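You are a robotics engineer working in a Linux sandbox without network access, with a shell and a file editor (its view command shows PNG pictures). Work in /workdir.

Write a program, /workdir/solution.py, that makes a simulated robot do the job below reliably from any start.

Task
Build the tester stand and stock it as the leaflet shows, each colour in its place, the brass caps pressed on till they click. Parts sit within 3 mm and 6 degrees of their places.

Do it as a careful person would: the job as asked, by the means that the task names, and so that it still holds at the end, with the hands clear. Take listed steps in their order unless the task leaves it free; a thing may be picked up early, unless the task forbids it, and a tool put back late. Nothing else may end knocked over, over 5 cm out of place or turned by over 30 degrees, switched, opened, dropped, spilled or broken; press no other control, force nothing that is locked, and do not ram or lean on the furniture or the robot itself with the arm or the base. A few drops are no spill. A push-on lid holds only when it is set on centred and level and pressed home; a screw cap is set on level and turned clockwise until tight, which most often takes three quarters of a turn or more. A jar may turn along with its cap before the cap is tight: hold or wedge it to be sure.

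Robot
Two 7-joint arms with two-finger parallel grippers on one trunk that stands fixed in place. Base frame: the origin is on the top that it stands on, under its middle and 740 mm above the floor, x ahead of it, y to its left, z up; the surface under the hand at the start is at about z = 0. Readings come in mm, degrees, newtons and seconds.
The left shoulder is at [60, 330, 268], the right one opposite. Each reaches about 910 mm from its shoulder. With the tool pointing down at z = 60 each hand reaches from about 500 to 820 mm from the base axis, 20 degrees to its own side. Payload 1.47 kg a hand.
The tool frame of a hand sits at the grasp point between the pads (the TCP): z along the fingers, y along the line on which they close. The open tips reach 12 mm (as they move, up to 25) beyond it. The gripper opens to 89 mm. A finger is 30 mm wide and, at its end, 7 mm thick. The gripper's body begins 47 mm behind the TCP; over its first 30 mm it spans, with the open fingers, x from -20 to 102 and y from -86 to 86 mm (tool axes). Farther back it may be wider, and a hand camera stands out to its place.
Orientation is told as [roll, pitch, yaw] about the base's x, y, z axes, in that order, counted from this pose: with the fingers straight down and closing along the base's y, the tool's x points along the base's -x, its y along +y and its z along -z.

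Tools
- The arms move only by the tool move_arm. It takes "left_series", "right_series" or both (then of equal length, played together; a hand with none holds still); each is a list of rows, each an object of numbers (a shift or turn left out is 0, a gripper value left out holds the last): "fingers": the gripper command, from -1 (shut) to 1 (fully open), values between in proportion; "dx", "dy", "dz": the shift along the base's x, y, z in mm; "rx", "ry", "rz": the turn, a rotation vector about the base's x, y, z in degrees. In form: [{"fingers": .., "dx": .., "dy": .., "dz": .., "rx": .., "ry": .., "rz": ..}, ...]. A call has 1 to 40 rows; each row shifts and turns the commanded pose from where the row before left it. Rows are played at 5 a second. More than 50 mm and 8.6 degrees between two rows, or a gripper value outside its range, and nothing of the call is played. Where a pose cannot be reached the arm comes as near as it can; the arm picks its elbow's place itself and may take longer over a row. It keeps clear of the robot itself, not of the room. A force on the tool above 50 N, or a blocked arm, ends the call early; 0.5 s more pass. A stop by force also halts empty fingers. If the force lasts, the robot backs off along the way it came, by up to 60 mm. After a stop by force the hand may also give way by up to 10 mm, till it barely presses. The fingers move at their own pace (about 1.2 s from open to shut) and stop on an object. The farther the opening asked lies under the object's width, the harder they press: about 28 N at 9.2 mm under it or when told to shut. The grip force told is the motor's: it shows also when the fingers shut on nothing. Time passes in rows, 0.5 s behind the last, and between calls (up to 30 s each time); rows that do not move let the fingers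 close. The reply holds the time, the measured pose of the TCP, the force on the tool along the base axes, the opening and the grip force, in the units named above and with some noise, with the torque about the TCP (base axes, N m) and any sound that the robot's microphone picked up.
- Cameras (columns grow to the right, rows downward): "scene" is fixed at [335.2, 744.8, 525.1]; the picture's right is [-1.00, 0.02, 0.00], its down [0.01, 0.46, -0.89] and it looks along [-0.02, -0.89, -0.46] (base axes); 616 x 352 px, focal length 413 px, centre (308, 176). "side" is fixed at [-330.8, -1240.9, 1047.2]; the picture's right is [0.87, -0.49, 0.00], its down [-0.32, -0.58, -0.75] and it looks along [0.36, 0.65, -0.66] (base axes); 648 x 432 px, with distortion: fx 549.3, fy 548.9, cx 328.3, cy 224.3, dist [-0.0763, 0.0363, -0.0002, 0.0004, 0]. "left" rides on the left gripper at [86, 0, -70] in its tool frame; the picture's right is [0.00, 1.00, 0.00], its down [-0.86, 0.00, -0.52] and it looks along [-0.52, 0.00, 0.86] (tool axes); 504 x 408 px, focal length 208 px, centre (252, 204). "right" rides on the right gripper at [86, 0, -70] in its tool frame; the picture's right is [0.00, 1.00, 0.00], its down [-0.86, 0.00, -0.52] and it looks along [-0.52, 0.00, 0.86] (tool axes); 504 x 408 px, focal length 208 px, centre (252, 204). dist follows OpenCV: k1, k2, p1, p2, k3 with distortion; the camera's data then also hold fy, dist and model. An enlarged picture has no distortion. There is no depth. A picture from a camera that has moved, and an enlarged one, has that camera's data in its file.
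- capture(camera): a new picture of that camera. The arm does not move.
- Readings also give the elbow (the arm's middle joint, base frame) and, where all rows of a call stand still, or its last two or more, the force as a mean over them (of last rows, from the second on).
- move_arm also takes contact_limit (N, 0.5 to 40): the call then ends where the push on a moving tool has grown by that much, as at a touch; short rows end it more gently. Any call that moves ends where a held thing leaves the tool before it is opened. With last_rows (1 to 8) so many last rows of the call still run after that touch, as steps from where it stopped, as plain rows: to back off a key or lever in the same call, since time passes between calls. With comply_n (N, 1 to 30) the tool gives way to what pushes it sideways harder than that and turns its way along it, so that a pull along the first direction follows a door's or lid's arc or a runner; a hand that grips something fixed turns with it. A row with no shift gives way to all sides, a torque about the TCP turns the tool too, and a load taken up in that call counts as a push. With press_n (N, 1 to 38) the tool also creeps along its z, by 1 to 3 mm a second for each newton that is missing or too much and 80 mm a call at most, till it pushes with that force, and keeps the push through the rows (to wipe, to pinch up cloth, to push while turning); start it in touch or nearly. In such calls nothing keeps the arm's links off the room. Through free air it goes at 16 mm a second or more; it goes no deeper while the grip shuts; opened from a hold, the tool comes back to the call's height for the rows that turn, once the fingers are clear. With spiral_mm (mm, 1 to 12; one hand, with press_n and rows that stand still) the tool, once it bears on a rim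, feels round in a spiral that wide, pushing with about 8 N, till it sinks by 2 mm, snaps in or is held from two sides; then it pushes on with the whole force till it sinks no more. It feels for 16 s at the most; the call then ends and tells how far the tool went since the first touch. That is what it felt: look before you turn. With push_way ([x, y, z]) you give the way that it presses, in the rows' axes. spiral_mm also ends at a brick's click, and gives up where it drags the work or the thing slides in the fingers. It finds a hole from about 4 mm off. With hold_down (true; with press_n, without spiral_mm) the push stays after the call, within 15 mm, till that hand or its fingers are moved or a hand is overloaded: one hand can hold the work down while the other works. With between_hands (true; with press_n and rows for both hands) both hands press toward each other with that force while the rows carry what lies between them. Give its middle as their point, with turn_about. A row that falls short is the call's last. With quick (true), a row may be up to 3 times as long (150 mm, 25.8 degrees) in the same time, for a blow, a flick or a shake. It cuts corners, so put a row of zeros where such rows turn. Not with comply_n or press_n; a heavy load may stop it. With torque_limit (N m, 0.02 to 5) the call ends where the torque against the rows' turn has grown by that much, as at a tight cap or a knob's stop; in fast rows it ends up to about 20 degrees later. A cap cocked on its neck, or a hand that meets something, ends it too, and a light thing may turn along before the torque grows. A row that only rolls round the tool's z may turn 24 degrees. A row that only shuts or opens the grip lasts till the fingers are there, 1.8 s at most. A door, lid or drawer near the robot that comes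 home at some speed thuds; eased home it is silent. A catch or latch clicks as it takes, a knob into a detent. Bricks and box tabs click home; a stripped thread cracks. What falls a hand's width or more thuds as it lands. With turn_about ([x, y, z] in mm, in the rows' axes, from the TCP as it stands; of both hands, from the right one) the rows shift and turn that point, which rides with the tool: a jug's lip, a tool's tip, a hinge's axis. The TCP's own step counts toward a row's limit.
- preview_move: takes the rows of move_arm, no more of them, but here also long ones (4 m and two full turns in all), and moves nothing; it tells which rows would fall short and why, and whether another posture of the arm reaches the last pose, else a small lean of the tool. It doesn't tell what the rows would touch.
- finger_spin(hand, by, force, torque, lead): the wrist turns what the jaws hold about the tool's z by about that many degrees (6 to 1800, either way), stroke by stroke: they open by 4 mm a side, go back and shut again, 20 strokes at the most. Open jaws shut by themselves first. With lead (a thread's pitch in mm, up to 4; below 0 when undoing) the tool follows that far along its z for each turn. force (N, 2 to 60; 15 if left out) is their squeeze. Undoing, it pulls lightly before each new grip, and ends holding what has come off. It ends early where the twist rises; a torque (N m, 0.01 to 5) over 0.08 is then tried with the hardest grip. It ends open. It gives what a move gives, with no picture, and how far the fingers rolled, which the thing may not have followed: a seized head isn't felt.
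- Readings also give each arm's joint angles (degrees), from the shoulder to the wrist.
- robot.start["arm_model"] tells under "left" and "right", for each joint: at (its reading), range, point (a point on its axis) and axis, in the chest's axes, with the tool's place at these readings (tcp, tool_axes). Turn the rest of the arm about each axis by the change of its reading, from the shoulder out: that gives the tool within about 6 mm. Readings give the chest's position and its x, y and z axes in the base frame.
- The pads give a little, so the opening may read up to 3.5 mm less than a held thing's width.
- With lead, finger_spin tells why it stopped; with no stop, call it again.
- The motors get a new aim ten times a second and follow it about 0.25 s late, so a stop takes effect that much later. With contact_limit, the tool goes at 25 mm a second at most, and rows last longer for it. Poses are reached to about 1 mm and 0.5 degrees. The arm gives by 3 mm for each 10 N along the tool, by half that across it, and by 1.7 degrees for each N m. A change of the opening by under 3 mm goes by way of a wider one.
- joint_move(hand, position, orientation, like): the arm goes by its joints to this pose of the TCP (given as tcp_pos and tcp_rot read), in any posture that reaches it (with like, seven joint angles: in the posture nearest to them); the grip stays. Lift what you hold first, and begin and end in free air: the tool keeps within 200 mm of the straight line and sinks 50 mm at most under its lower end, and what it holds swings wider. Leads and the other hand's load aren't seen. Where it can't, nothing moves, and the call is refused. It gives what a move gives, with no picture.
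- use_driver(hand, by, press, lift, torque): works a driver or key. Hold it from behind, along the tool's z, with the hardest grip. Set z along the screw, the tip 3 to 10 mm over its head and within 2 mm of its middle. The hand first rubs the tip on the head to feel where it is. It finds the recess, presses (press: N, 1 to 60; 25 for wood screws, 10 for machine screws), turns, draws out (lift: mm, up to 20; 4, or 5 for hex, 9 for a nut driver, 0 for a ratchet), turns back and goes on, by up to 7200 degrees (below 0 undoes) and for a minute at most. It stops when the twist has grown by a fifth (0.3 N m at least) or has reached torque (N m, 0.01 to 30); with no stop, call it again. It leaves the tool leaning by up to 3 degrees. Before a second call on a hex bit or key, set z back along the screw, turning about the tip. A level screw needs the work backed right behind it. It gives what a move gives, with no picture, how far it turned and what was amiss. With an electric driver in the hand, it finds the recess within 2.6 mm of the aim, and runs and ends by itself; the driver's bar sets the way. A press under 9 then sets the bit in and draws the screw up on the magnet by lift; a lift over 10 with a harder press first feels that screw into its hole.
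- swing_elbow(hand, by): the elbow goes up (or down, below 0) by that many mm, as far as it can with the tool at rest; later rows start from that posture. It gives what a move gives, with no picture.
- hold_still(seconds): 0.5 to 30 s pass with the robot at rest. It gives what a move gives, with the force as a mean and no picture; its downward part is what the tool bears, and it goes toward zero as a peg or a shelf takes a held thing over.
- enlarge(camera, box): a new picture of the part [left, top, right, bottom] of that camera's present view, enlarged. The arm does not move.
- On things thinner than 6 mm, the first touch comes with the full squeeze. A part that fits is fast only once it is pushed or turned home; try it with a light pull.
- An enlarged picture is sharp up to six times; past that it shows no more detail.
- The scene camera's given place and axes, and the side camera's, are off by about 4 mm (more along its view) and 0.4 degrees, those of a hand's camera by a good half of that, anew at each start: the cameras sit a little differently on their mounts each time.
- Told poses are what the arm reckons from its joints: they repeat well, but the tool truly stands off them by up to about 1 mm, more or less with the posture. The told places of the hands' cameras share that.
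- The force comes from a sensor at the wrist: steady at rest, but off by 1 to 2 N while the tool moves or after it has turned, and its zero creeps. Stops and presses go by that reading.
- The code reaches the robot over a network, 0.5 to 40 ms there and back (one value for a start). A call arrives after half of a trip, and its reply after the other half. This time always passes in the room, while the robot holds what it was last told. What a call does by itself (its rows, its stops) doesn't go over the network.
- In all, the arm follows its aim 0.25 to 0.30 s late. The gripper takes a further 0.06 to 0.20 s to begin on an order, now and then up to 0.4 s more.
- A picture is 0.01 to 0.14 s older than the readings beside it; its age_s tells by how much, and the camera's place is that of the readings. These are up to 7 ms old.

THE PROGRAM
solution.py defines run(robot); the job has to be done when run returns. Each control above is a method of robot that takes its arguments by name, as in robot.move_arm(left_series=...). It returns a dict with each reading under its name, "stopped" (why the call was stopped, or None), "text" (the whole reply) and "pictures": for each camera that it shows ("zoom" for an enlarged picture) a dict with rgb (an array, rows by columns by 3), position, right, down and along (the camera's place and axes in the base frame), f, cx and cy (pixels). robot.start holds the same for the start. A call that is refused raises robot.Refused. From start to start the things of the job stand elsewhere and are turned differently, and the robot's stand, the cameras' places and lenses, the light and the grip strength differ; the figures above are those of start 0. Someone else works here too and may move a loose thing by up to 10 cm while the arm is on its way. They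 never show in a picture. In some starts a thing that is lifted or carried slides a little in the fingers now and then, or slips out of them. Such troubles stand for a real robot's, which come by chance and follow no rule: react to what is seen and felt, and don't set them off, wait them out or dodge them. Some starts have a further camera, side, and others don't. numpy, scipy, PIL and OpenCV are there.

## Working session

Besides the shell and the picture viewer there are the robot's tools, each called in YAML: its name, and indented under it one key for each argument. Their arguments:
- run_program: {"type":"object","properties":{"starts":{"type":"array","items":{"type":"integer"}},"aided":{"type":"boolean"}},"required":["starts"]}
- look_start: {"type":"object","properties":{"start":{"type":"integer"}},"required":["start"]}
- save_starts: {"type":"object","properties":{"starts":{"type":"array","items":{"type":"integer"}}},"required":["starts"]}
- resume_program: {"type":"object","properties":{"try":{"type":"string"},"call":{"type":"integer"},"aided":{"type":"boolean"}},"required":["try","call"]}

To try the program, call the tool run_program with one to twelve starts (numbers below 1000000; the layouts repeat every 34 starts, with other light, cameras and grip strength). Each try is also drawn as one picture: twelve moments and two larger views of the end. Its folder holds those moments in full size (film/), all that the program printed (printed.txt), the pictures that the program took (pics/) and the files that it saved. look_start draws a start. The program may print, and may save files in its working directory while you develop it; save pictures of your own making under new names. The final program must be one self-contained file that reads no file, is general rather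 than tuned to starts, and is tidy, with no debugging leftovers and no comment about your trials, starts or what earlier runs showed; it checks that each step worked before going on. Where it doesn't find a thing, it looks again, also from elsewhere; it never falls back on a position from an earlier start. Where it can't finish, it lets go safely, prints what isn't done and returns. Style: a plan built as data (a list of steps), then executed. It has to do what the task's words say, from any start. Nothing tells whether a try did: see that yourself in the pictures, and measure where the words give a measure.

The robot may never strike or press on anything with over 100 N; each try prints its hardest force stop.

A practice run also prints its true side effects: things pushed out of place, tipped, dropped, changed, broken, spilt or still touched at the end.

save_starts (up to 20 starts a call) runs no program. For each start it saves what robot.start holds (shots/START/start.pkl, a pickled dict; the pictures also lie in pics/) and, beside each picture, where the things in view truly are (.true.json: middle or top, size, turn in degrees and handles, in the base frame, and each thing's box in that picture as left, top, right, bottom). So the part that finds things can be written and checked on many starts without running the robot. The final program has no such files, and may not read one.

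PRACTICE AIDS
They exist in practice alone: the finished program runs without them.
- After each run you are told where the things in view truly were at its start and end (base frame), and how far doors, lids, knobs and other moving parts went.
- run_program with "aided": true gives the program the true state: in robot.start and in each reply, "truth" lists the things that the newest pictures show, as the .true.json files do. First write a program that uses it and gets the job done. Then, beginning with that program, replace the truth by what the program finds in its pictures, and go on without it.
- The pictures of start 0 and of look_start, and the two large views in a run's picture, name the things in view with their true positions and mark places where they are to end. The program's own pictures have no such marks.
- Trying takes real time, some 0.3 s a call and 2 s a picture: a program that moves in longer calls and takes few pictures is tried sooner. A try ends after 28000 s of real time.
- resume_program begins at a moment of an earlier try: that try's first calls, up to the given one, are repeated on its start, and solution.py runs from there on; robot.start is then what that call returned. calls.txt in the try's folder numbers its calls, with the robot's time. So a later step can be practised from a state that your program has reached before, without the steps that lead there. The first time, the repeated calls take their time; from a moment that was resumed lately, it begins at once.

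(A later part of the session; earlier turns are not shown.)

```bash
cd /workdir && wc -l src/* dev/*.py && cat build.sh && cat src/a_geom.py src/b_arm.py src/c_parts.py
```

```text
   188 src/a_geom.py
   164 src/b_arm.py
   304 src/c_parts.py
   338 src/d_vision.py
   282 src/e_motion.py
   315 src/f_finding.py
   285 src/g_grasping.py
   502 src/h_building.py
    12 src/z_main.py
    57 dev/bench.py
    19 dev/caps.py
    23 dev/crop.py
    69 dev/dbg.py
    26 dev/drop.py
    79 dev/e40.py
   137 dev/e41.py
     3 dev/ed.py
    79 dev/ex.py
    26 dev/exp1.py
    30 dev/exp2.py
    28 dev/exp3.py
    57 dev/exp4.py
    52 dev/kin0.py
  2390 dev/lib.py
    90 dev/mock.py
    37 dev/model_main.py
    34 dev/open0.py
    14 dev/plates.py
    25 dev/pole.py
    43 dev/replay.py
    15 dev/res.py
    12 dev/show.py
    19 dev/state.py
     8 dev/stats.py
    27 dev/survey_main.py
    16 dev/t1.py
    17 dev/t10.py
    33 dev/t11.py
    12 dev/t12.py
    15 dev/t13.py
     4 dev/t14.py
    12 dev/t15.py
    23 dev/t16.py
    23 dev/t17.py
    22 dev/t18.py
    31 dev/t19.py
    23 dev/t2.py
     6 dev/t20.py
    13 dev/t21.py
     9 dev/t22.py
    12 dev/t23.py
    16 dev/t24.py
     6 dev/t25.py
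    18 dev/t26.py
     9 dev/t27.py
     9 dev/t28.py
    32 dev/t29.py
    17 dev/t3.py
     9 dev/t4.py
    22 dev/t5.py
    14 dev/t6.py
    24 dev/t7.py
    36 dev/t8.py
    21 dev/t9.py
    28 dev/top.py
    39 dev/vis.py
  6360 total
#!/bin/bash
# concatenates the sources; further files given as arguments are appended
cd /workdir
cat src/[a-z]_*.py "$@" > solution.py
cat src/[a-z]_*.py > dev/lib.py
python3 -m py_compile solution.py
"""Builds the tester stand and stocks it as its leaflet shows.

The hand cameras find every part by fitting a model of it to their pictures. A planner
picks hand, grasp and posture, each part is measured in the fingers before it goes in,
and each step is checked by sight before the next one begins. Units: mm, degrees, N.
"""
import contextlib
import itertools
import re
from collections import namedtuple

import cv2
import numpy as np
from scipy.sparse.csgraph import dijkstra
from scipy.spatial.transform import Rotation

# ---------------------------------------------------------------- poses

AHEAD, UP = np.array([1.0, 0.0, 0.0]), np.array([0.0, 0.0, 1.0])


def pose(place=(0, 0, 0), axes=None):
    T = np.eye(4)
    T[:3, 3] = place
    if axes is not None:
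        T[:3, :3] = axes
    return T


def shift(x=0.0, y=0.0, z=0.0):
    return pose((x, y, z))


def turn(x=0.0, y=0.0, z=0.0):
    """The turn given by a rotation vector in degrees."""
    return pose(axes=Rotation.from_rotvec([x, y, z], degrees=True).as_matrix())


def inverse(T):
    return pose(-T[:3, :3].T @ T[:3, 3], T[:3, :3].T)


def apply(T, points):
    """Points carried by a pose, or by each of a stack of poses."""
    moved = np.asarray(points, float) @ np.swapaxes(T[..., :3, :3], -1, -2)
    return moved + (T[:3, 3] if T.ndim == 2 else T[..., None, :3, 3])


def rotvec(axes):
    return Rotation.from_matrix(axes[:3, :3]).as_rotvec(degrees=True)


def gap(A, B):
    """Distance and angle between two poses."""
    return (np.linalg.norm(A[:3, 3] - B[:3, 3]),
            np.linalg.norm(rotvec(A[:3, :3] @ B[:3, :3].T)))


def unit(v):
    return v / (np.linalg.norm(v, axis=-1, keepdims=True) + 1e-12)


def angle(a, b):
    return np.degrees(np.arccos(np.clip(unit(a) @ unit(b), -1, 1)))


def heading(v):
    return np.degrees(np.arctan2(v[1], v[0]))


def yaw_of(T):
    """The turn about z that comes nearest to this pose's."""
    return heading((T[0, 0] + T[1, 1], T[1, 0] - T[0, 1]))


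def twisted(T, twists):
    """T moved by each twist (shift, then rotation vector) along its own axes."""
    twists = np.atleast_2d(twists)
    moves = np.tile(np.eye(4), (len(twists), 1, 1))
    moves[:, :3, :3] = Rotation.from_rotvec(twists[:, 3:], degrees=True).as_matrix()
    moves[:, :3, 3] = twists[:, :3]
    return T @ moves


def first(options):
    """The first of the options that is not None, or None."""
    return next(filter(None, options), None)


def ramp(values, low, high):
    return np.clip((values - low) / (high - low), 0, 1)


def lattice(*axes):
    return np.array(list(itertools.product(*axes)), float)


def span(half, step):
    n = int(round(half / step))
    return np.arange(-n, n + 1) * step


# ---------------------------------------------------------------- solids

Solid = namedtuple("Solid", "pose half round")


def block(size, middle=(0, 0, 0)):
    return Solid(shift(*middle), np.array(size) / 2.0, False)


def rod(diameter, low, high):
    half = np.array([diameter, diameter, high - low]) / 2.0
    return Solid(shift(z=(low + high) / 2.0), half, True)


def placed(T, solids):
    return [s._replace(pose=T @ s.pose) for s in solids]


def solid_distance(solid, points):
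    local = np.abs((points - solid.pose[:3, 3]) @ solid.pose[:3, :3])
    if solid.round:
        out = np.stack([np.hypot(local[..., 0], local[..., 1]), local[..., 2]], -1) - solid.half[1:]
    else:
        out = local - solid.half
    return np.linalg.norm(np.maximum(out, 0), axis=-1) + np.minimum(out.max(-1), 0)


def room(balls, solids, far=60.0):
    """Least distance between each set of balls (..., n, 4) and the solids, up to `far`."""
    flat = balls.reshape(-1, 4)
    best = np.full(len(flat), far)
    reach = flat[:, 3] + far
    for solid in solids:
        extent = np.abs(solid.pose[:3, :3]) @ solid.half
        near = np.flatnonzero(np.abs(flat[:, 2] - solid.pose[2, 3]) < extent[2] + reach)
        for k in (1, 0):
            near = near[np.abs(flat[near, k] - solid.pose[k, 3]) < extent[k] + reach[near]]
        if len(near):
            found = solid_distance(solid, flat[near, :3]) - flat[near, 3]
            best[near] = np.minimum(best[near], found)
    return best.reshape(balls.shape[:-1]).min(-1)


def ball_room(a, b):
    """Least distance between two sets of balls, for each of a stack."""
    squares = ((a[..., :3] ** 2).sum(-1)[..., :, None] + (b[..., :3] ** 2).sum(-1)[..., None, :]
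               - 2 * a[..., :3] @ np.swapaxes(b[..., :3], -1, -2))
    apart = np.sqrt(np.maximum(squares, 0)) - a[..., :, None, 3] - b[..., None, :, 3]
    return apart.min((-1, -2))


def carried(T, balls):
    centres = apply(T, balls[:, :3])
    return np.concatenate([centres, np.broadcast_to(balls[:, 3:], centres.shape[:-1] + (1,))], -1)


def balls_of(solids, step=16.0):
    """Balls that stand in for the solids in a test for collisions."""
    out = []
    for s in solids:
        radius = min(s.half.min(), 15.0 if s.round else 5.0)
        inner = s.half - radius
        axes = [np.linspace(-h, h, int(np.ceil(2 * h / step)) + 1) for h in inner]
        centres = lattice(*axes)
        if s.round:
            centres[:, :2] = unit(centres[:, :2]) * inner[0]
        out.append(np.c_[apply(s.pose, centres), np.full(len(centres), radius)])
    return np.vstack(out)


def entry(eye, ways, solid, slack=0.0):
    """Where each ray from the eye enters the solid, in lengths of its way; inf if it misses."""
    start = (eye - solid.pose[:3, 3]) @ solid.pose[:3, :3]
    way = ways @ solid.pose[:3, :3] + 1e-9
    half = solid.half - slack
    a, b = (-half - start) / way, (half - start) / way
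    enter, leave = np.minimum(a, b), np.maximum(a, b)
    if solid.round:
        square = way[..., 0] ** 2 + way[..., 1] ** 2
        middle = -(way[..., :2] @ start[:2]) / square
        root = np.sqrt(np.maximum(middle ** 2 - (start[:2] @ start[:2] - half[0] ** 2) / square, 0))
        enter[..., 0], leave[..., 0] = middle - root, middle + root
    enter = np.maximum(np.maximum(enter[..., 0], enter[..., 1]), np.maximum(enter[..., 2], 0))
    return np.where(enter < np.minimum(np.minimum(leave[..., 0], leave[..., 1]), leave[..., 2]), enter, np.inf)


# ---------------------------------------------------------------- the robot's body

HANDS = ("left", "right")
SIDE = {"left": 1.0, "right": -1.0}
SHOULDER = {hand: np.array([60.0, 330.0 * SIDE[hand], 267.9]) for hand in HANDS}
SENSE = {"left": np.array([-1.0, 1, -1, 1, -1, 1, -1]), "right": np.ones(7)}
LIMITS = np.array([[-175, 175], [-116, 118], [-175, 175], [-3, 181],
                   [-175, 175], [8, 178], [-175, 175]], float)
UPPER_ARM, FOREARM, WRIST = np.array([[52.5, 0, 293], [-77.5, 0, 342.5], [-76, 0, 246.8]])
FLANGE = np.diag([-1.0, -1.0, 1.0])
DOWN = pose(axes=np.diag([-1.0, 1.0, -1.0]))
CAMERA_TILT = 31.1
MOUNT = shift(85.6, 0, -70.4) @ turn(y=-CAMERA_TILT) @ turn(z=90)
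OPEN = 88.8
PARKED = np.array([-30.0, -10, 0, 65, 0, 80, 0])

# The camera mast, the feet of the arms and the table top.
MAST = [rod(92, 0, 88), block((180, 52, 16), (-17, 0, 92)), block((130, 100, 150), (-135, 0, 780)),
        *placed(shift(-3, 0, 95) @ turn(y=-15), [rod(38, 0, 640)])]
FEET = [solid for hand in HANDS for solid in placed(
    shift(*SHOULDER[hand][:2]), [rod(130, 0, 12), block((50, 60, 50), (-65, 0, 35))])]
TABLE = block((4000, 4000, 200), (0, 0, -100))

# Balls (x, y, z, radius) that fill the links of the right arm; the left is its mirror image.
LINK_BALLS = [np.array(link, float) for link in (
    [(0, 0, -235, 52), (0, 0, -175, 48), (0, 0, -115, 48), (0, 0, -55, 48), (0, 0, 0, 48)],
    [(0, 65, 0, 48), (0, 68, 55, 48), (0, 65, 110, 50), (0, 0, 110, 50), (0, 0, 175, 48)],
    [(-40, 0, -70, 46), (0, 10, 0, 46)],
    [(0, -50, 0, 46), (-40, -55, 45, 44), (-77, -30, 80, 46), (-77, 0, 110, 44), (-77, 0, 170, 44)],
    [(0, 0, -130, 42), (0, -30, -80, 38), (0, -60, -35, 35), (0, -55, 0, 40)],
    [(0, 0, 0, 44), (-40, 0, 0, 44), (-76, 0, -15, 42), (-76, 0, 45, 40), (-76, 0, 85, 38)])]
PALM_BALLS = np.array(
    [(x, y, -57, 11) for x in (-11, 5, 21) for y in (-40, -20, 0, 20, 40)]
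    + [(x, y, z, r) for x, z, r in ((5, -78, 28), (3, -104, 32), (0, -132, 36)) for y in (-25, 0, 25)]
    + [(-44, 0, -96, 18)] + [(-57, y, z, 8) for y in (-15, 0, 15) for z in (-84, -99, -114)]
    + [(50, 0, -113, 8), (68, 0, -102, 8), (92, -8, -83, 20), (92, 8, -83, 20)], float)


def tip_reach(width):
    """How far the finger tips reach beyond the TCP at this opening."""
    return np.sqrt(54.73 ** 2 - (width / 2 - 9.4) ** 2) - 30.04


def knuckle(width):
    """y and z of the outermost point of a finger's linkage."""
    return 46 + 0.37 * width, -41 - 0.3 * width


def finger_balls(width):
    tip, (y, z) = tip_reach(width), knuckle(width)
    inner = width / 2
    one = [(x, inner + 3, tip - back, 3) for x in (-12.5, -4, 4, 12.5) for back in (3, 12, 24, 37)]
    one += [(x, inner + 8, tip - back, 5) for x in (-4, 4) for back in (15, 25, 35)]
    one += [(x, inner + 10, tip - 46, 8) for x in (-7, 7)]
    one += [(0, (inner + 14 + y) / 2, (tip - 46 + z) / 2, 9), (0, y, z, 9)]
    one = np.array(one, float)
    return np.vstack([one, one * [1, -1, 1, 1]])


def hand_balls(width):
    return np.vstack([finger_balls(width), PALM_BALLS])


def hand_solids(width):
    """The parts of a hand that hide things from its own camera, with a little to spare."""
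    tip, (y, z) = tip_reach(width), knuckle(width)
    out = [block((64, 104, 105), (1, 0, -98))]
    for s in (-1, 1):
        start, end = np.array([0, s * (width / 2 + 11), tip - 46]), np.array([0, s * y, z])
        slope = np.degrees(np.arctan2(end[2] - start[2], end[1] - start[1]))
        link = block((18, np.linalg.norm(end - start) + 18, 24))
        out += [block((33.5, 8, 44), (0, s * (width / 2 + 3), tip - 20.6)),
                block((19, 9, 36), (0, s * (width / 2 + 10), tip - 26)),
                block((31, 20, 36), (0, s * (width / 2 + 10), tip - 55)),
                link._replace(pose=pose((start + end) / 2) @ turn(x=slope))]
    return out


def _about(axis, radians):
    c, s = np.cos(radians), np.sin(radians)
    i, j = (0, 1) if axis == 2 else (2, 0)
    R = np.zeros(np.shape(radians) + (3, 3))
    R[..., axis, axis] = 1
    R[..., i, i], R[..., i, j], R[..., j, i], R[..., j, j] = c, -s, s, c
    return R


def link_poses(hand, joints):
    """Poses of the six links and of the tool, for one posture or a stack of them."""
    radians = np.radians(np.asarray(joints, float) * SENSE[hand])
    steps = {2: UPPER_ARM, 5: WRIST, 3: FOREARM}
    axes, place, out = np.eye(3), SHOULDER[hand], []
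    for k in range(7):
        axes = axes @ _about(1 if k % 2 else 2, radians[..., k])
        if k - 1 in (3, 5):
            place = place + out[-1][..., :3, :3] @ steps[k - 1]
        elif k == 2:
            place = place + axes @ steps[k]
        T = np.zeros(radians.shape[:-1] + (4, 4))
        T[..., :3, :3], T[..., :3, 3], T[..., 3, 3] = axes @ FLANGE if k == 6 else axes, place, 1
        out.append(T)
    return out


def link_balls(hand, links):
    return [carried(T, balls * [1, -SIDE[hand], 1, 1]) for T, balls in zip(links, LINK_BALLS)]


def postures(hand, tool, step=4.0):
    """The postures that put the tool at this pose, one set for each value of the last joint."""
    last = np.radians(span(172, step))
    sixth = tool[:3, :3] @ FLANGE @ _about(2, -last)
    line = tool[:3, 3] - sixth @ WRIST - SHOULDER[hand]
    upper, fore = np.linalg.norm(UPPER_ARM), np.linalg.norm(FOREARM)
    bend = ((line ** 2).sum(1) - upper ** 2 - fore ** 2) / (2 * upper * fore)
    fourth = (np.arccos(np.clip(bend, -1, 1)) + np.arctan2(UPPER_ARM[0], UPPER_ARM[2])
              - np.arctan2(FOREARM[0], FOREARM[2]))
    folded = UPPER_ARM + _about(1, fourth) @ FOREARM
    slant = np.arctan2(folded[:, 0], folded[:, 2])
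    along = unit(line)
    share = (along * sixth[:, :, 1]).sum(1)
    normal = unit(sixth[:, :, 1] - share[:, None] * along)
    cosine = -share / (np.tan(fourth - slant) * np.sqrt(1 - share ** 2 + 1e-12))
    valid = (np.abs(bend) < 1) & (np.abs(cosine) < 1)
    sine = np.sqrt(np.clip(1 - cosine ** 2, 0, 1))
    out = []
    for swivel in (1, -1):
        across = cosine[:, None] * normal + swivel * sine[:, None] * np.cross(along, normal)
        third = np.stack([across, np.cross(along, across), along], -1) @ _about(1, -slant)
        rest = np.swapaxes(third @ _about(1, fourth), 1, 2) @ sixth
        for s in (1, -1):
            out.append(np.stack([
                np.arctan2(s * third[:, 1, 2], s * third[:, 0, 2]),
                s * np.arccos(np.clip(third[:, 2, 2], -1, 1)),
                np.arctan2(s * third[:, 2, 1], -s * third[:, 2, 0]), fourth,
                np.arctan2(-rest[:, 0, 1], rest[:, 1, 1]),
                np.arctan2(-rest[:, 2, 0], rest[:, 2, 2]), last], 1)[valid])
    joints = np.degrees(np.vstack(out)) * SENSE[hand]
    return joints[joint_slack(joints) > 1.5]


def joint_slack(joints):
    return np.minimum(joints - LIMITS[:, 0], LIMITS[:, 1] - joints).min(-1)


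def self_room(links, tool_balls):
    """Room between the far end of an arm and its own column and upper arm."""
    column = np.concatenate(links[:2], -2)
    return np.minimum(ball_room(np.concatenate([links[4], links[5], tool_balls], -2), column),
                      ball_room(tool_balls, np.concatenate([links[2], links[3]], -2)))


def strain(hand, joints):
    """How awkward postures are: elbow low or aside, joints near their ends, arm stretched."""
< truncated lines 417-428 >
...s z up from the middle of its foot and x along its length. An edge sample
# is a point, a direction and the normals of the two faces that meet there; a paint sample
# is a point and a normal, filed under a tint ("own" stands for the colour of the thing).


def segment(a, b, one_face, other_face, step):
    a, b = np.array(a, float), np.array(b, float)
    count = max(1, round(np.linalg.norm(b - a) / step))
    return [(a + (b - a) * (k + 0.5) / count, unit(b - a), one_face, other_face) for k in range(count)]


def prism(outline, thickness, step):
    """The edges of an outline (x, z; anticlockwise from the front) drawn out along y."""
    corners = np.array([(x, 0, z) for x, z in outline], float)
    ahead = np.roll(corners, -1, 0)
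    normals, half = unit(np.cross(ahead - corners, [0, -1, 0])), np.array([0, thickness / 2, 0])
    out = []
    for k, (a, b) in enumerate(zip(corners, ahead)):
        out += segment(a - half, a + half, normals[k - 1], normals[k], step)
        for face in (half, -half):
            out += segment(a + face, b + face, normals[k], unit(face), step)
    return out


def slab(length, thickness, low, high, step):
    x = length / 2
    return prism([(-x, low), (x, low), (x, high), (-x, high)], thickness, step)


def spun(edges, *yaws):
    return [np.array(edge) @ turn(z=yaw)[:3, :3].T for yaw in yaws for edge in edges]


def mirrored(half):
    return half + [(-x, z) for x, z in half[::-1]]


def slot(x, y, z, length, width, step, normal=UP):
    corners = [(x + i * length / 2, y + j * width / 2, z) for i, j in ((1, 1), (-1, 1), (-1, -1), (1, -1))]
    return [e for k in range(4) for e in segment(corners[k - 1], corners[k], normal, normal, step)]


def spokes(count):
    angles = np.arange(count) * 2 * np.pi / count
    return np.c_[np.cos(angles), np.sin(angles), np.zeros(count)]


def ring(radius, z, step, x=0.0, y=0.0, faces=(90, 90)):
    """A level circle; `faces` tells how far the normals that meet there point upward."""
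    return [((x, y, z) + radius * out, np.cross(UP, out),
             *(np.cos(rise) * out + np.sin(rise) * UP for rise in np.radians(faces)))
            for out in spokes(round(2 * np.pi * radius / step))]


def flank(profile, step):
    """Samples (radius, z, normal's radial and upward part) along a turned profile."""
    return [(p[0], p[2], way[2], -way[0]) for (r0, z0), (r1, z1) in profile
            for p, way, _, _ in segment((r0, 0, z0), (r1, 0, z1), UP, UP, step)]


def wire(solid):
    """Short strokes (n, 2, 3) along the edges of a solid."""
    x, y, z = solid.half
    edges = np.array(ring(x, -z, 5) + ring(x, z, 5) if solid.round else slab(2 * x, 2 * y, -z, z, 5))
    return apply(solid.pose, edges[:, :1] + edges[:, 1:2] * [[-2.6], [2.6]])


def patch(xs, ys, zs, normal):
    return [(point, normal) for point in lattice(xs, ys, zs)]


def band(radius, heights, count=8):
    return [(radius * out + z * UP, out) for out in spokes(count) for z in heights]


def both_faces(xs, thickness, zs):
    return [p for s in (1, -1) for p in patch(xs, [s * thickness / 2], zs, (0, s, 0))]


# The jaws close along the part's y (across = 0) or x (across = 90) on `width`, `x` from its
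# middle. The fingers go down to the height `tip`; slanted, they go `reach` past the middle.
Grip = namedtuple("Grip", "across width x tip reach cost")


class Kind:
    """The shape, the look and the handling of one kind of thing."""

    def __init__(self, name, solids, edges, paint, flanks=(), turns=(0, 180), lying=(), grips=(), holes=()):
        self.name, self.solids, self.holes, self.turns, self.grips = name, solids, holes, turns, grips
        self.strokes = np.vstack([wire(solid) for solid in (*solids, *holes)])
        self.edges, self.flanks = np.array(edges, float), np.array(flanks, float).reshape(-1, 4)
        self.paint = {tint: np.array(samples, float) for tint, samples in paint.items()}
        self.round = bool(len(flanks))
        self.corners = np.vstack([apply(s.pose, s.half * (
            np.vstack([spokes(12) + UP, spokes(12) - UP]) if s.round else lattice(*[(-1, 1)] * 3)))
            for s in solids])
        self.middle = (self.corners.min(0) + self.corners.max(0)) / 2
        self.radius = np.linalg.norm(self.corners - self.middle, axis=1).max()
        self.rests = [np.eye(4)] + [turn(*way) for way in lying]
        self.flip = pose(self.middle) @ turn(y=180) @ pose(-self.middle)
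        self.balls = balls_of(solids, 16 if grips else 100)

    def depth(self, points):
        """How deep each point (in the part's frame) lies in its material; below 0 outside."""
        inside = -np.min([solid_distance(solid, points) for solid in self.solids], 0)
        for hole in self.holes:
            inside = np.minimum(inside, solid_distance(hole, points))
        return inside

    def outline(self, eyes, skip=1):
        """Edge points and directions for each eye (in the part's frame), and which face it."""
        points, ways, *normals = np.swapaxes(self.edges[::skip], 0, 1)
        facing = np.maximum(*(eyes @ n.T - (n * points).sum(1) for n in normals)) > 0
        points, ways = (np.broadcast_to(a, (len(eyes),) + a.shape) for a in (points, ways))
        radius, z, outward, upward = self.flanks[::skip].T
        cosine = ((radius - upward * (eyes[:, 2:] - z) / outward)
                  / (np.hypot(eyes[:, :1], eyes[:, 1:2]) + 1e-6))
        for side in (1, -1) if self.round else ():
            around = np.arctan2(eyes[:, 1:2], eyes[:, :1]) + side * np.arccos(np.clip(cosine, -1, 1))
            c, s = np.cos(around), np.sin(around)
            points = np.hstack([points, np.stack([radius * c, radius * s, z + 0 * c], -1)])
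            ways = np.hstack([ways, np.stack([-upward * c, -upward * s, outward + 0 * c], -1)])
            facing = np.hstack([facing, np.abs(cosine) < 0.9])
        return points, ways, facing


COLUMNS = (-93, -31, 31, 93)
COLOURS = ("purple", "pink", "green", "yellow")
ON_SIDE, ON_END, UPSIDE_DOWN = (90, 0, 0), (0, 90, 0), (180, 0, 0)

BASE = Kind(
    "base", [block((300, 172, 26), (0, 0, 13))],
    slot(0, 0, 26, 300, 172, 6)
    + [e for x in COLUMNS for e in ring(20.65, 26, 4, x, -32) + slot(x, -72, 26, 43.2, 5.3, 4)]
    + [e for s in (1, -1) for e in slot(132 * s, 26, 26, 13, 51, 4) + slot(110 * s, 70, 26, 17, 17, 4)],
    {"wood": patch((-140, -62, 0, 62, 140), (-60, 10, 78), [26], UP)},
    turns=(0,),
    holes=[s for x in COLUMNS for s in (*placed(shift(x, -32), [rod(41.3, 10, 26)]), block((43, 5, 16), (x, -72, 18)))]
    + [s for k in (1, -1) for s in (block((13, 51, 16), (132 * k, 26, 18)), block((17, 17, 16), (110 * k, 70, 18)))])
CHEEK = Kind(
    "cheek", [block((50, 12, 60), (0, 0, 30)), block((22, 12, 20), (0, 0, 70))],
    prism(mirrored([(25, 1.5), (25, 60), (11, 60), (11, 78.9)]), 12, 2.5) + slot(0, 0, 80.1, 19.8, 9.8, 2.5),
    {"wood": both_faces((-18, 0, 18), 12, (20, 50)) + patch((-18, 18), [0], [60], UP)},
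    lying=[ON_SIDE, ON_END], grips=[Grip(90, 50, 0, 30, 4.5, 0), Grip(0, 12, 0, 40, 16, 1.5)])
SHELF = Kind(
    "shelf", [block((290, 50, 20), (0, 0, 10))],
    slot(0, 0, 20, 290, 50, 5) + slab(290, 50, 0, 20, 14)
    + [e for x in COLUMNS for e in ring(15.5, 20, 3.5, x)]
    + [e for s in (1, -1) for z, normal in ((20, UP), (0, -UP)) for e in slot(132 * s, 0, z, 13, 23, 3, normal)],
    {"wood": [p for z, normal in ((20, UP), (0, -UP)) for p in patch((-118, -62, 0, 62, 118), (-18, 0, 18), [z], normal)]
     + both_faces((-100, 0, 100), 50, [10])},
    lying=[ON_END, ON_SIDE, UPSIDE_DOWN], grips=[Grip(0, 50, x, 3, 16, abs(x) / 40) for x in (0, -62, 62)],
    holes=[s for x in COLUMNS for s in placed(shift(x), [rod(31, 5, 20)])] + [block((13, 23, 20), (x, 0, 10)) for x in (-132, 132)])
BOTTLE = Kind(
    "serum bottle", [rod(30, 0, 57), rod(20, 57, 79), rod(9.4, 79, 96)],
    ring(15, 2.4, 3, faces=(-90, 0)) + ring(15.1, 17.3, 3, faces=(0, 0)) + ring(15.2, 50, 3, faces=(0, 0))
    + ring(9.6, 77.9, 2.5, faces=(30, 90)) + ring(4.6, 93.3, 2.5, faces=(10, 60)),
    {"own": band(15, (20, 47)), "dark": band(10, (66, 75), 5) + patch((-6, 6), (-6, 6), [79], UP)
     + patch([0], [0], (90, 94), UP)},
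    flank([((15.1, 3), (15.1, 54)), ((10.5, 64), (10.5, 77)), ((4.95, 80), (4.95, 92))], 3),
    turns=range(0, 360, 10), lying=[ON_SIDE],
    grips=[Grip(0, 30, 0, 32, 12, 0), Grip(0, 30, 0, 20, 12, 0.3), Grip(0, 30, 0, 30, 5, 1), Grip(0, 20.5, 0, 62, 6, 2)])
JAR = Kind(
    "cream jar", [rod(40, 0, 40)],
    ring(20, 2.2, 3.5, faces=(-90, 0)) + ring(20.1, 15.1, 3, faces=(0, 0))
    + ring(20.2, 38.8, 3, faces=(0, 45)) + ring(18.8, 40.3, 2.5, faces=(45, 90)),
    {"own": band(20, (26, 35), 10) + patch((-12, 0, 12), (-12, 0, 12), [40], UP)},
    flank([((20.1, 3), (20.1, 38))], 3),
    turns=range(0, 360, 10), lying=[ON_SIDE, UPSIDE_DOWN],
    grips=[Grip(0, 40, 0, 20, 17, 0), Grip(0, 40, 0, 27, 6, 0.7)])
PLATE = Kind(
    "name plate", [block((42, 4, 34), (0, 0, 17))], slab(42, 4, 1.2, 34, 2),
    {"own": both_faces(span(14, 4.7), 4, (6, 9, 12)) + both_faces((-17, 0, 17), 4, (18, 31.5))
     + patch((-15, -5, 5, 15), [0], [34], UP)
     + [p for s in (1, -1) for p in patch([21 * s], [0], (4, 12, 20, 28), (s, 0, 0))]},
    lying=[ON_SIDE], grips=[Grip(90, 42, 0, 18.5, 16, 0), Grip(0, 4, 0, 17.5, 16, 3)])
POST = Kind(
    "forked post",
    [block((16, 16, 170), (0, 0, 85))] + [block((16, 5.4, 52), (0, y, 196)) for y in (-5.3, 5.3)],
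    spun(prism(mirrored([(8, 1.5), (8, 221.6), (2.5, 221.6), (2.5, 170)]), 16, 3), 90),
    {"brown": band(8, (40, 90, 140, 165), 4)},
    lying=[ON_SIDE, ON_END],
    grips=[Grip(across, 16, 0, tip, 6.5, cost) for across in (0, 90) for tip, cost in ((170, 0), (115, 0.5))])
SIGN = Kind(
    "header sign", [block((256, 4, 38), (0, 0, 33)), block((202, 4, 14), (0, 0, 7))],
    prism(mirrored([(101, 1.2), (101, 15.2), (128, 15.2), (128, 52)]), 4, 3),
    {"green": both_faces((-115, -90, -70, 70, 90, 115), 4, (25, 45)) + patch(span(100, 40), [0], [52], UP)},
    lying=[ON_SIDE], grips=[Grip(0, 4, -36, 22, 16, 0), Grip(0, 4, 0, 22, 16, 1)])
CAP = Kind(
    "brass cap", [block((23.2, 23.2, 13), (0, 0, 6.5))],
    spun([e for x, z, face in ((11.45, 0.25, -UP), (11.45, 10.6, AHEAD), (11.05, 12.85, UP))
          for e in segment((x, -x, z), (x, x, z), AHEAD, face, 2.5)]
         + segment((11.45, 11.45, 0), (11.45, 11.45, 10.6), AHEAD, np.cross(UP, AHEAD), 2.5), 0, 90, 180, 270)
    + slot(0, 0, 0, 17.6, 17.6, 1.2, -UP),
    {"brass": [p for z, normal in ((13, UP), (0, -UP)) for p in patch((-7, 0, 7), (-7, 0, 7), [z], normal)]
     + band(11.6, [6], 4)},
    turns=range(0, 360, 90), lying=[ON_SIDE, UPSIDE_DOWN], grips=[Grip(0, 23.2, 0, 2.5, 9.5, 0)])

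# Where the rack holds its parts, and the size of each holder.
RACK_PLACES = ([(CHEEK, shift(x, 30, 9), (60, 21, 8)) for x in (-105, -20)]
               + [(PLATE, shift(x, 88, 9) @ turn(z=90), (52, 13, 8)) for x in (-120, -65, -10, 45)]
               + [(POST, shift(115, y, 9) @ turn(z=90), (26, 26, 24)) for y in (85, 30)]
               + [(SIGN, shift(0, -25, 9), (212, 13, 10))])
RACK = Kind(
    "rack", [block((300, 240, 9), (0, 0, 4.5))]
    + [s for _, T, size in RACK_PLACES for s in placed(T, [block(size, (0, 0, size[2] / 2))])],
    slot(0, 0, 9, 300, 240, 6),
    {"wood": patch(span(130, 65), (-100, -60, 0, 65), [9], UP),
     "green": [(point + (0, -25, 9), normal) for point, normal in SIGN.paint["green"]]},
    turns=(0,),
    holes=[s for _, T, (x, y, z) in RACK_PLACES for s in placed(T, [block((x - 8, y - 8, z), (0, 0, z / 2))])])
BOARD = Kind("board", [block((250, 230, 9), (0, 0, 4.5))], slot(0, 0, 9, 250, 230, 6),
             {"wood": patch(span(110, 55), span(100, 50), [9], UP)})

# The leaflet leans back; its plan view shows the colours of the four columns as discs.
PAGE = turn(x=55)
PAGE_RULES = [((-210, 0), (210, 0)), ((-210, 0), (-210, 297)), ((210, 0), (210, 297))]
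DISCS = apply(PAGE, [(x, 29, 4) for x in (88, 113, 138, 163)])
LEAFLET = Kind(
    "leaflet", placed(PAGE, [block((424, 295, 8), (0, 150.3, 0))]) + [block((424, 110, 130), (0, 150, 65))],
    [np.array(e) @ PAGE[:3, :3].T for e in slot(127, 41, 4, 121, 64, 5) + [
        e for a, b in PAGE_RULES for e in segment((*a, 4), (*b, 4), UP, UP, 10)]],
    {"wood": np.array(patch((73, 100, 125, 150, 178), (18, 41, 60), [4], UP)) @ PAGE[:3, :3].T}, turns=(0,))


class Socket:
    """A hole that holds a part of one kind; `seat` is that part's pose on the holder."""

    def __init__(self, kind, holder, seat):
        self.kind, self.holder, self.seat = kind, holder, seat

    def pose(self):
        return None if self.holder.pose is None else self.holder.pose @ self.seat


class Thing:
    """One thing on the table.

    `pose` is None while its place is not known; `misses` are the tool's poses in vain tries to take it.
    """

    def __init__(self, kind, colour=None):
        self.kind, self.colour = kind, colour
        self.pose = self.socket = self.lost_at = None
        self.doubtful, self.misses = False, []

    def __str__(self):
        return f"{self.colour} {self.kind.name}" if self.colour else self.kind.name

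    def hue(self):
        return self.colour or next(iter(self.kind.paint)).replace("brass", "yellow")

    def solids(self):
        return placed(self.pose, self.kind.solids)

    def middle(self):
        return apply(self.pose, self.kind.middle)

    def corners(self):
        return apply(self.pose, self.kind.corners)

    def upright(self):
        return angle(self.pose[:3, 2], UP) < 10

    def lose(self):
        self.lost_at = self.middle() if self.lost_at is None else self.lost_at
        self.pose, self.socket, self.doubtful = None, None, True


def matched(kind, T, like):
    """Of the poses in which the part looks as it does at T, the one nearest to `like`."""
    twist, step = yaw_of(inverse(T) @ like), 360 / len(kind.turns)
    return T @ turn(z=twist if kind.round else step * round(twist / step))


def lowest(kind, poses):
    return (poses[..., 2, :3] @ kind.corners.T).min(-1) + poses[..., 2, 3]


def alike(kind, T):
    """All poses in which the part looks as it does at T."""
    if kind.round and abs(T[2, 2]) < 0.999:
        level = unit(np.cross(UP, T[:3, 2]))
        T = pose(T[:3, 3], np.c_[np.cross(level, T[:3, 2]), level, T[:3, 2]])
    return [T @ turn(z=twist) for twist in kind.turns]


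def laid(kind, rest):
    """The pose in which the part lies as `rest` says, with its middle over the origin."""
    return pose([*-apply(rest, kind.middle)[:2], -lowest(kind, rest)]) @ rest


def rest_of(kind, T):
    """The nearest attitude in which the part lies on one of its six sides."""
    sides = [turn(*way) for way in ((0, 0, 0), (180, 0, 0), (90, 0, 0), (-90, 0, 0), (0, 90, 0), (0, -90, 0))]
    return max(sides, key=lambda rest: rest[2, :3] @ alike(kind, T)[0][2, :3])


def lies_flat(kind, T):
    """Whether the part is a thin one that lies on its face."""
    return kind.solids[0].half[1] < 3 and abs(T[2, 1]) > 0.7
```

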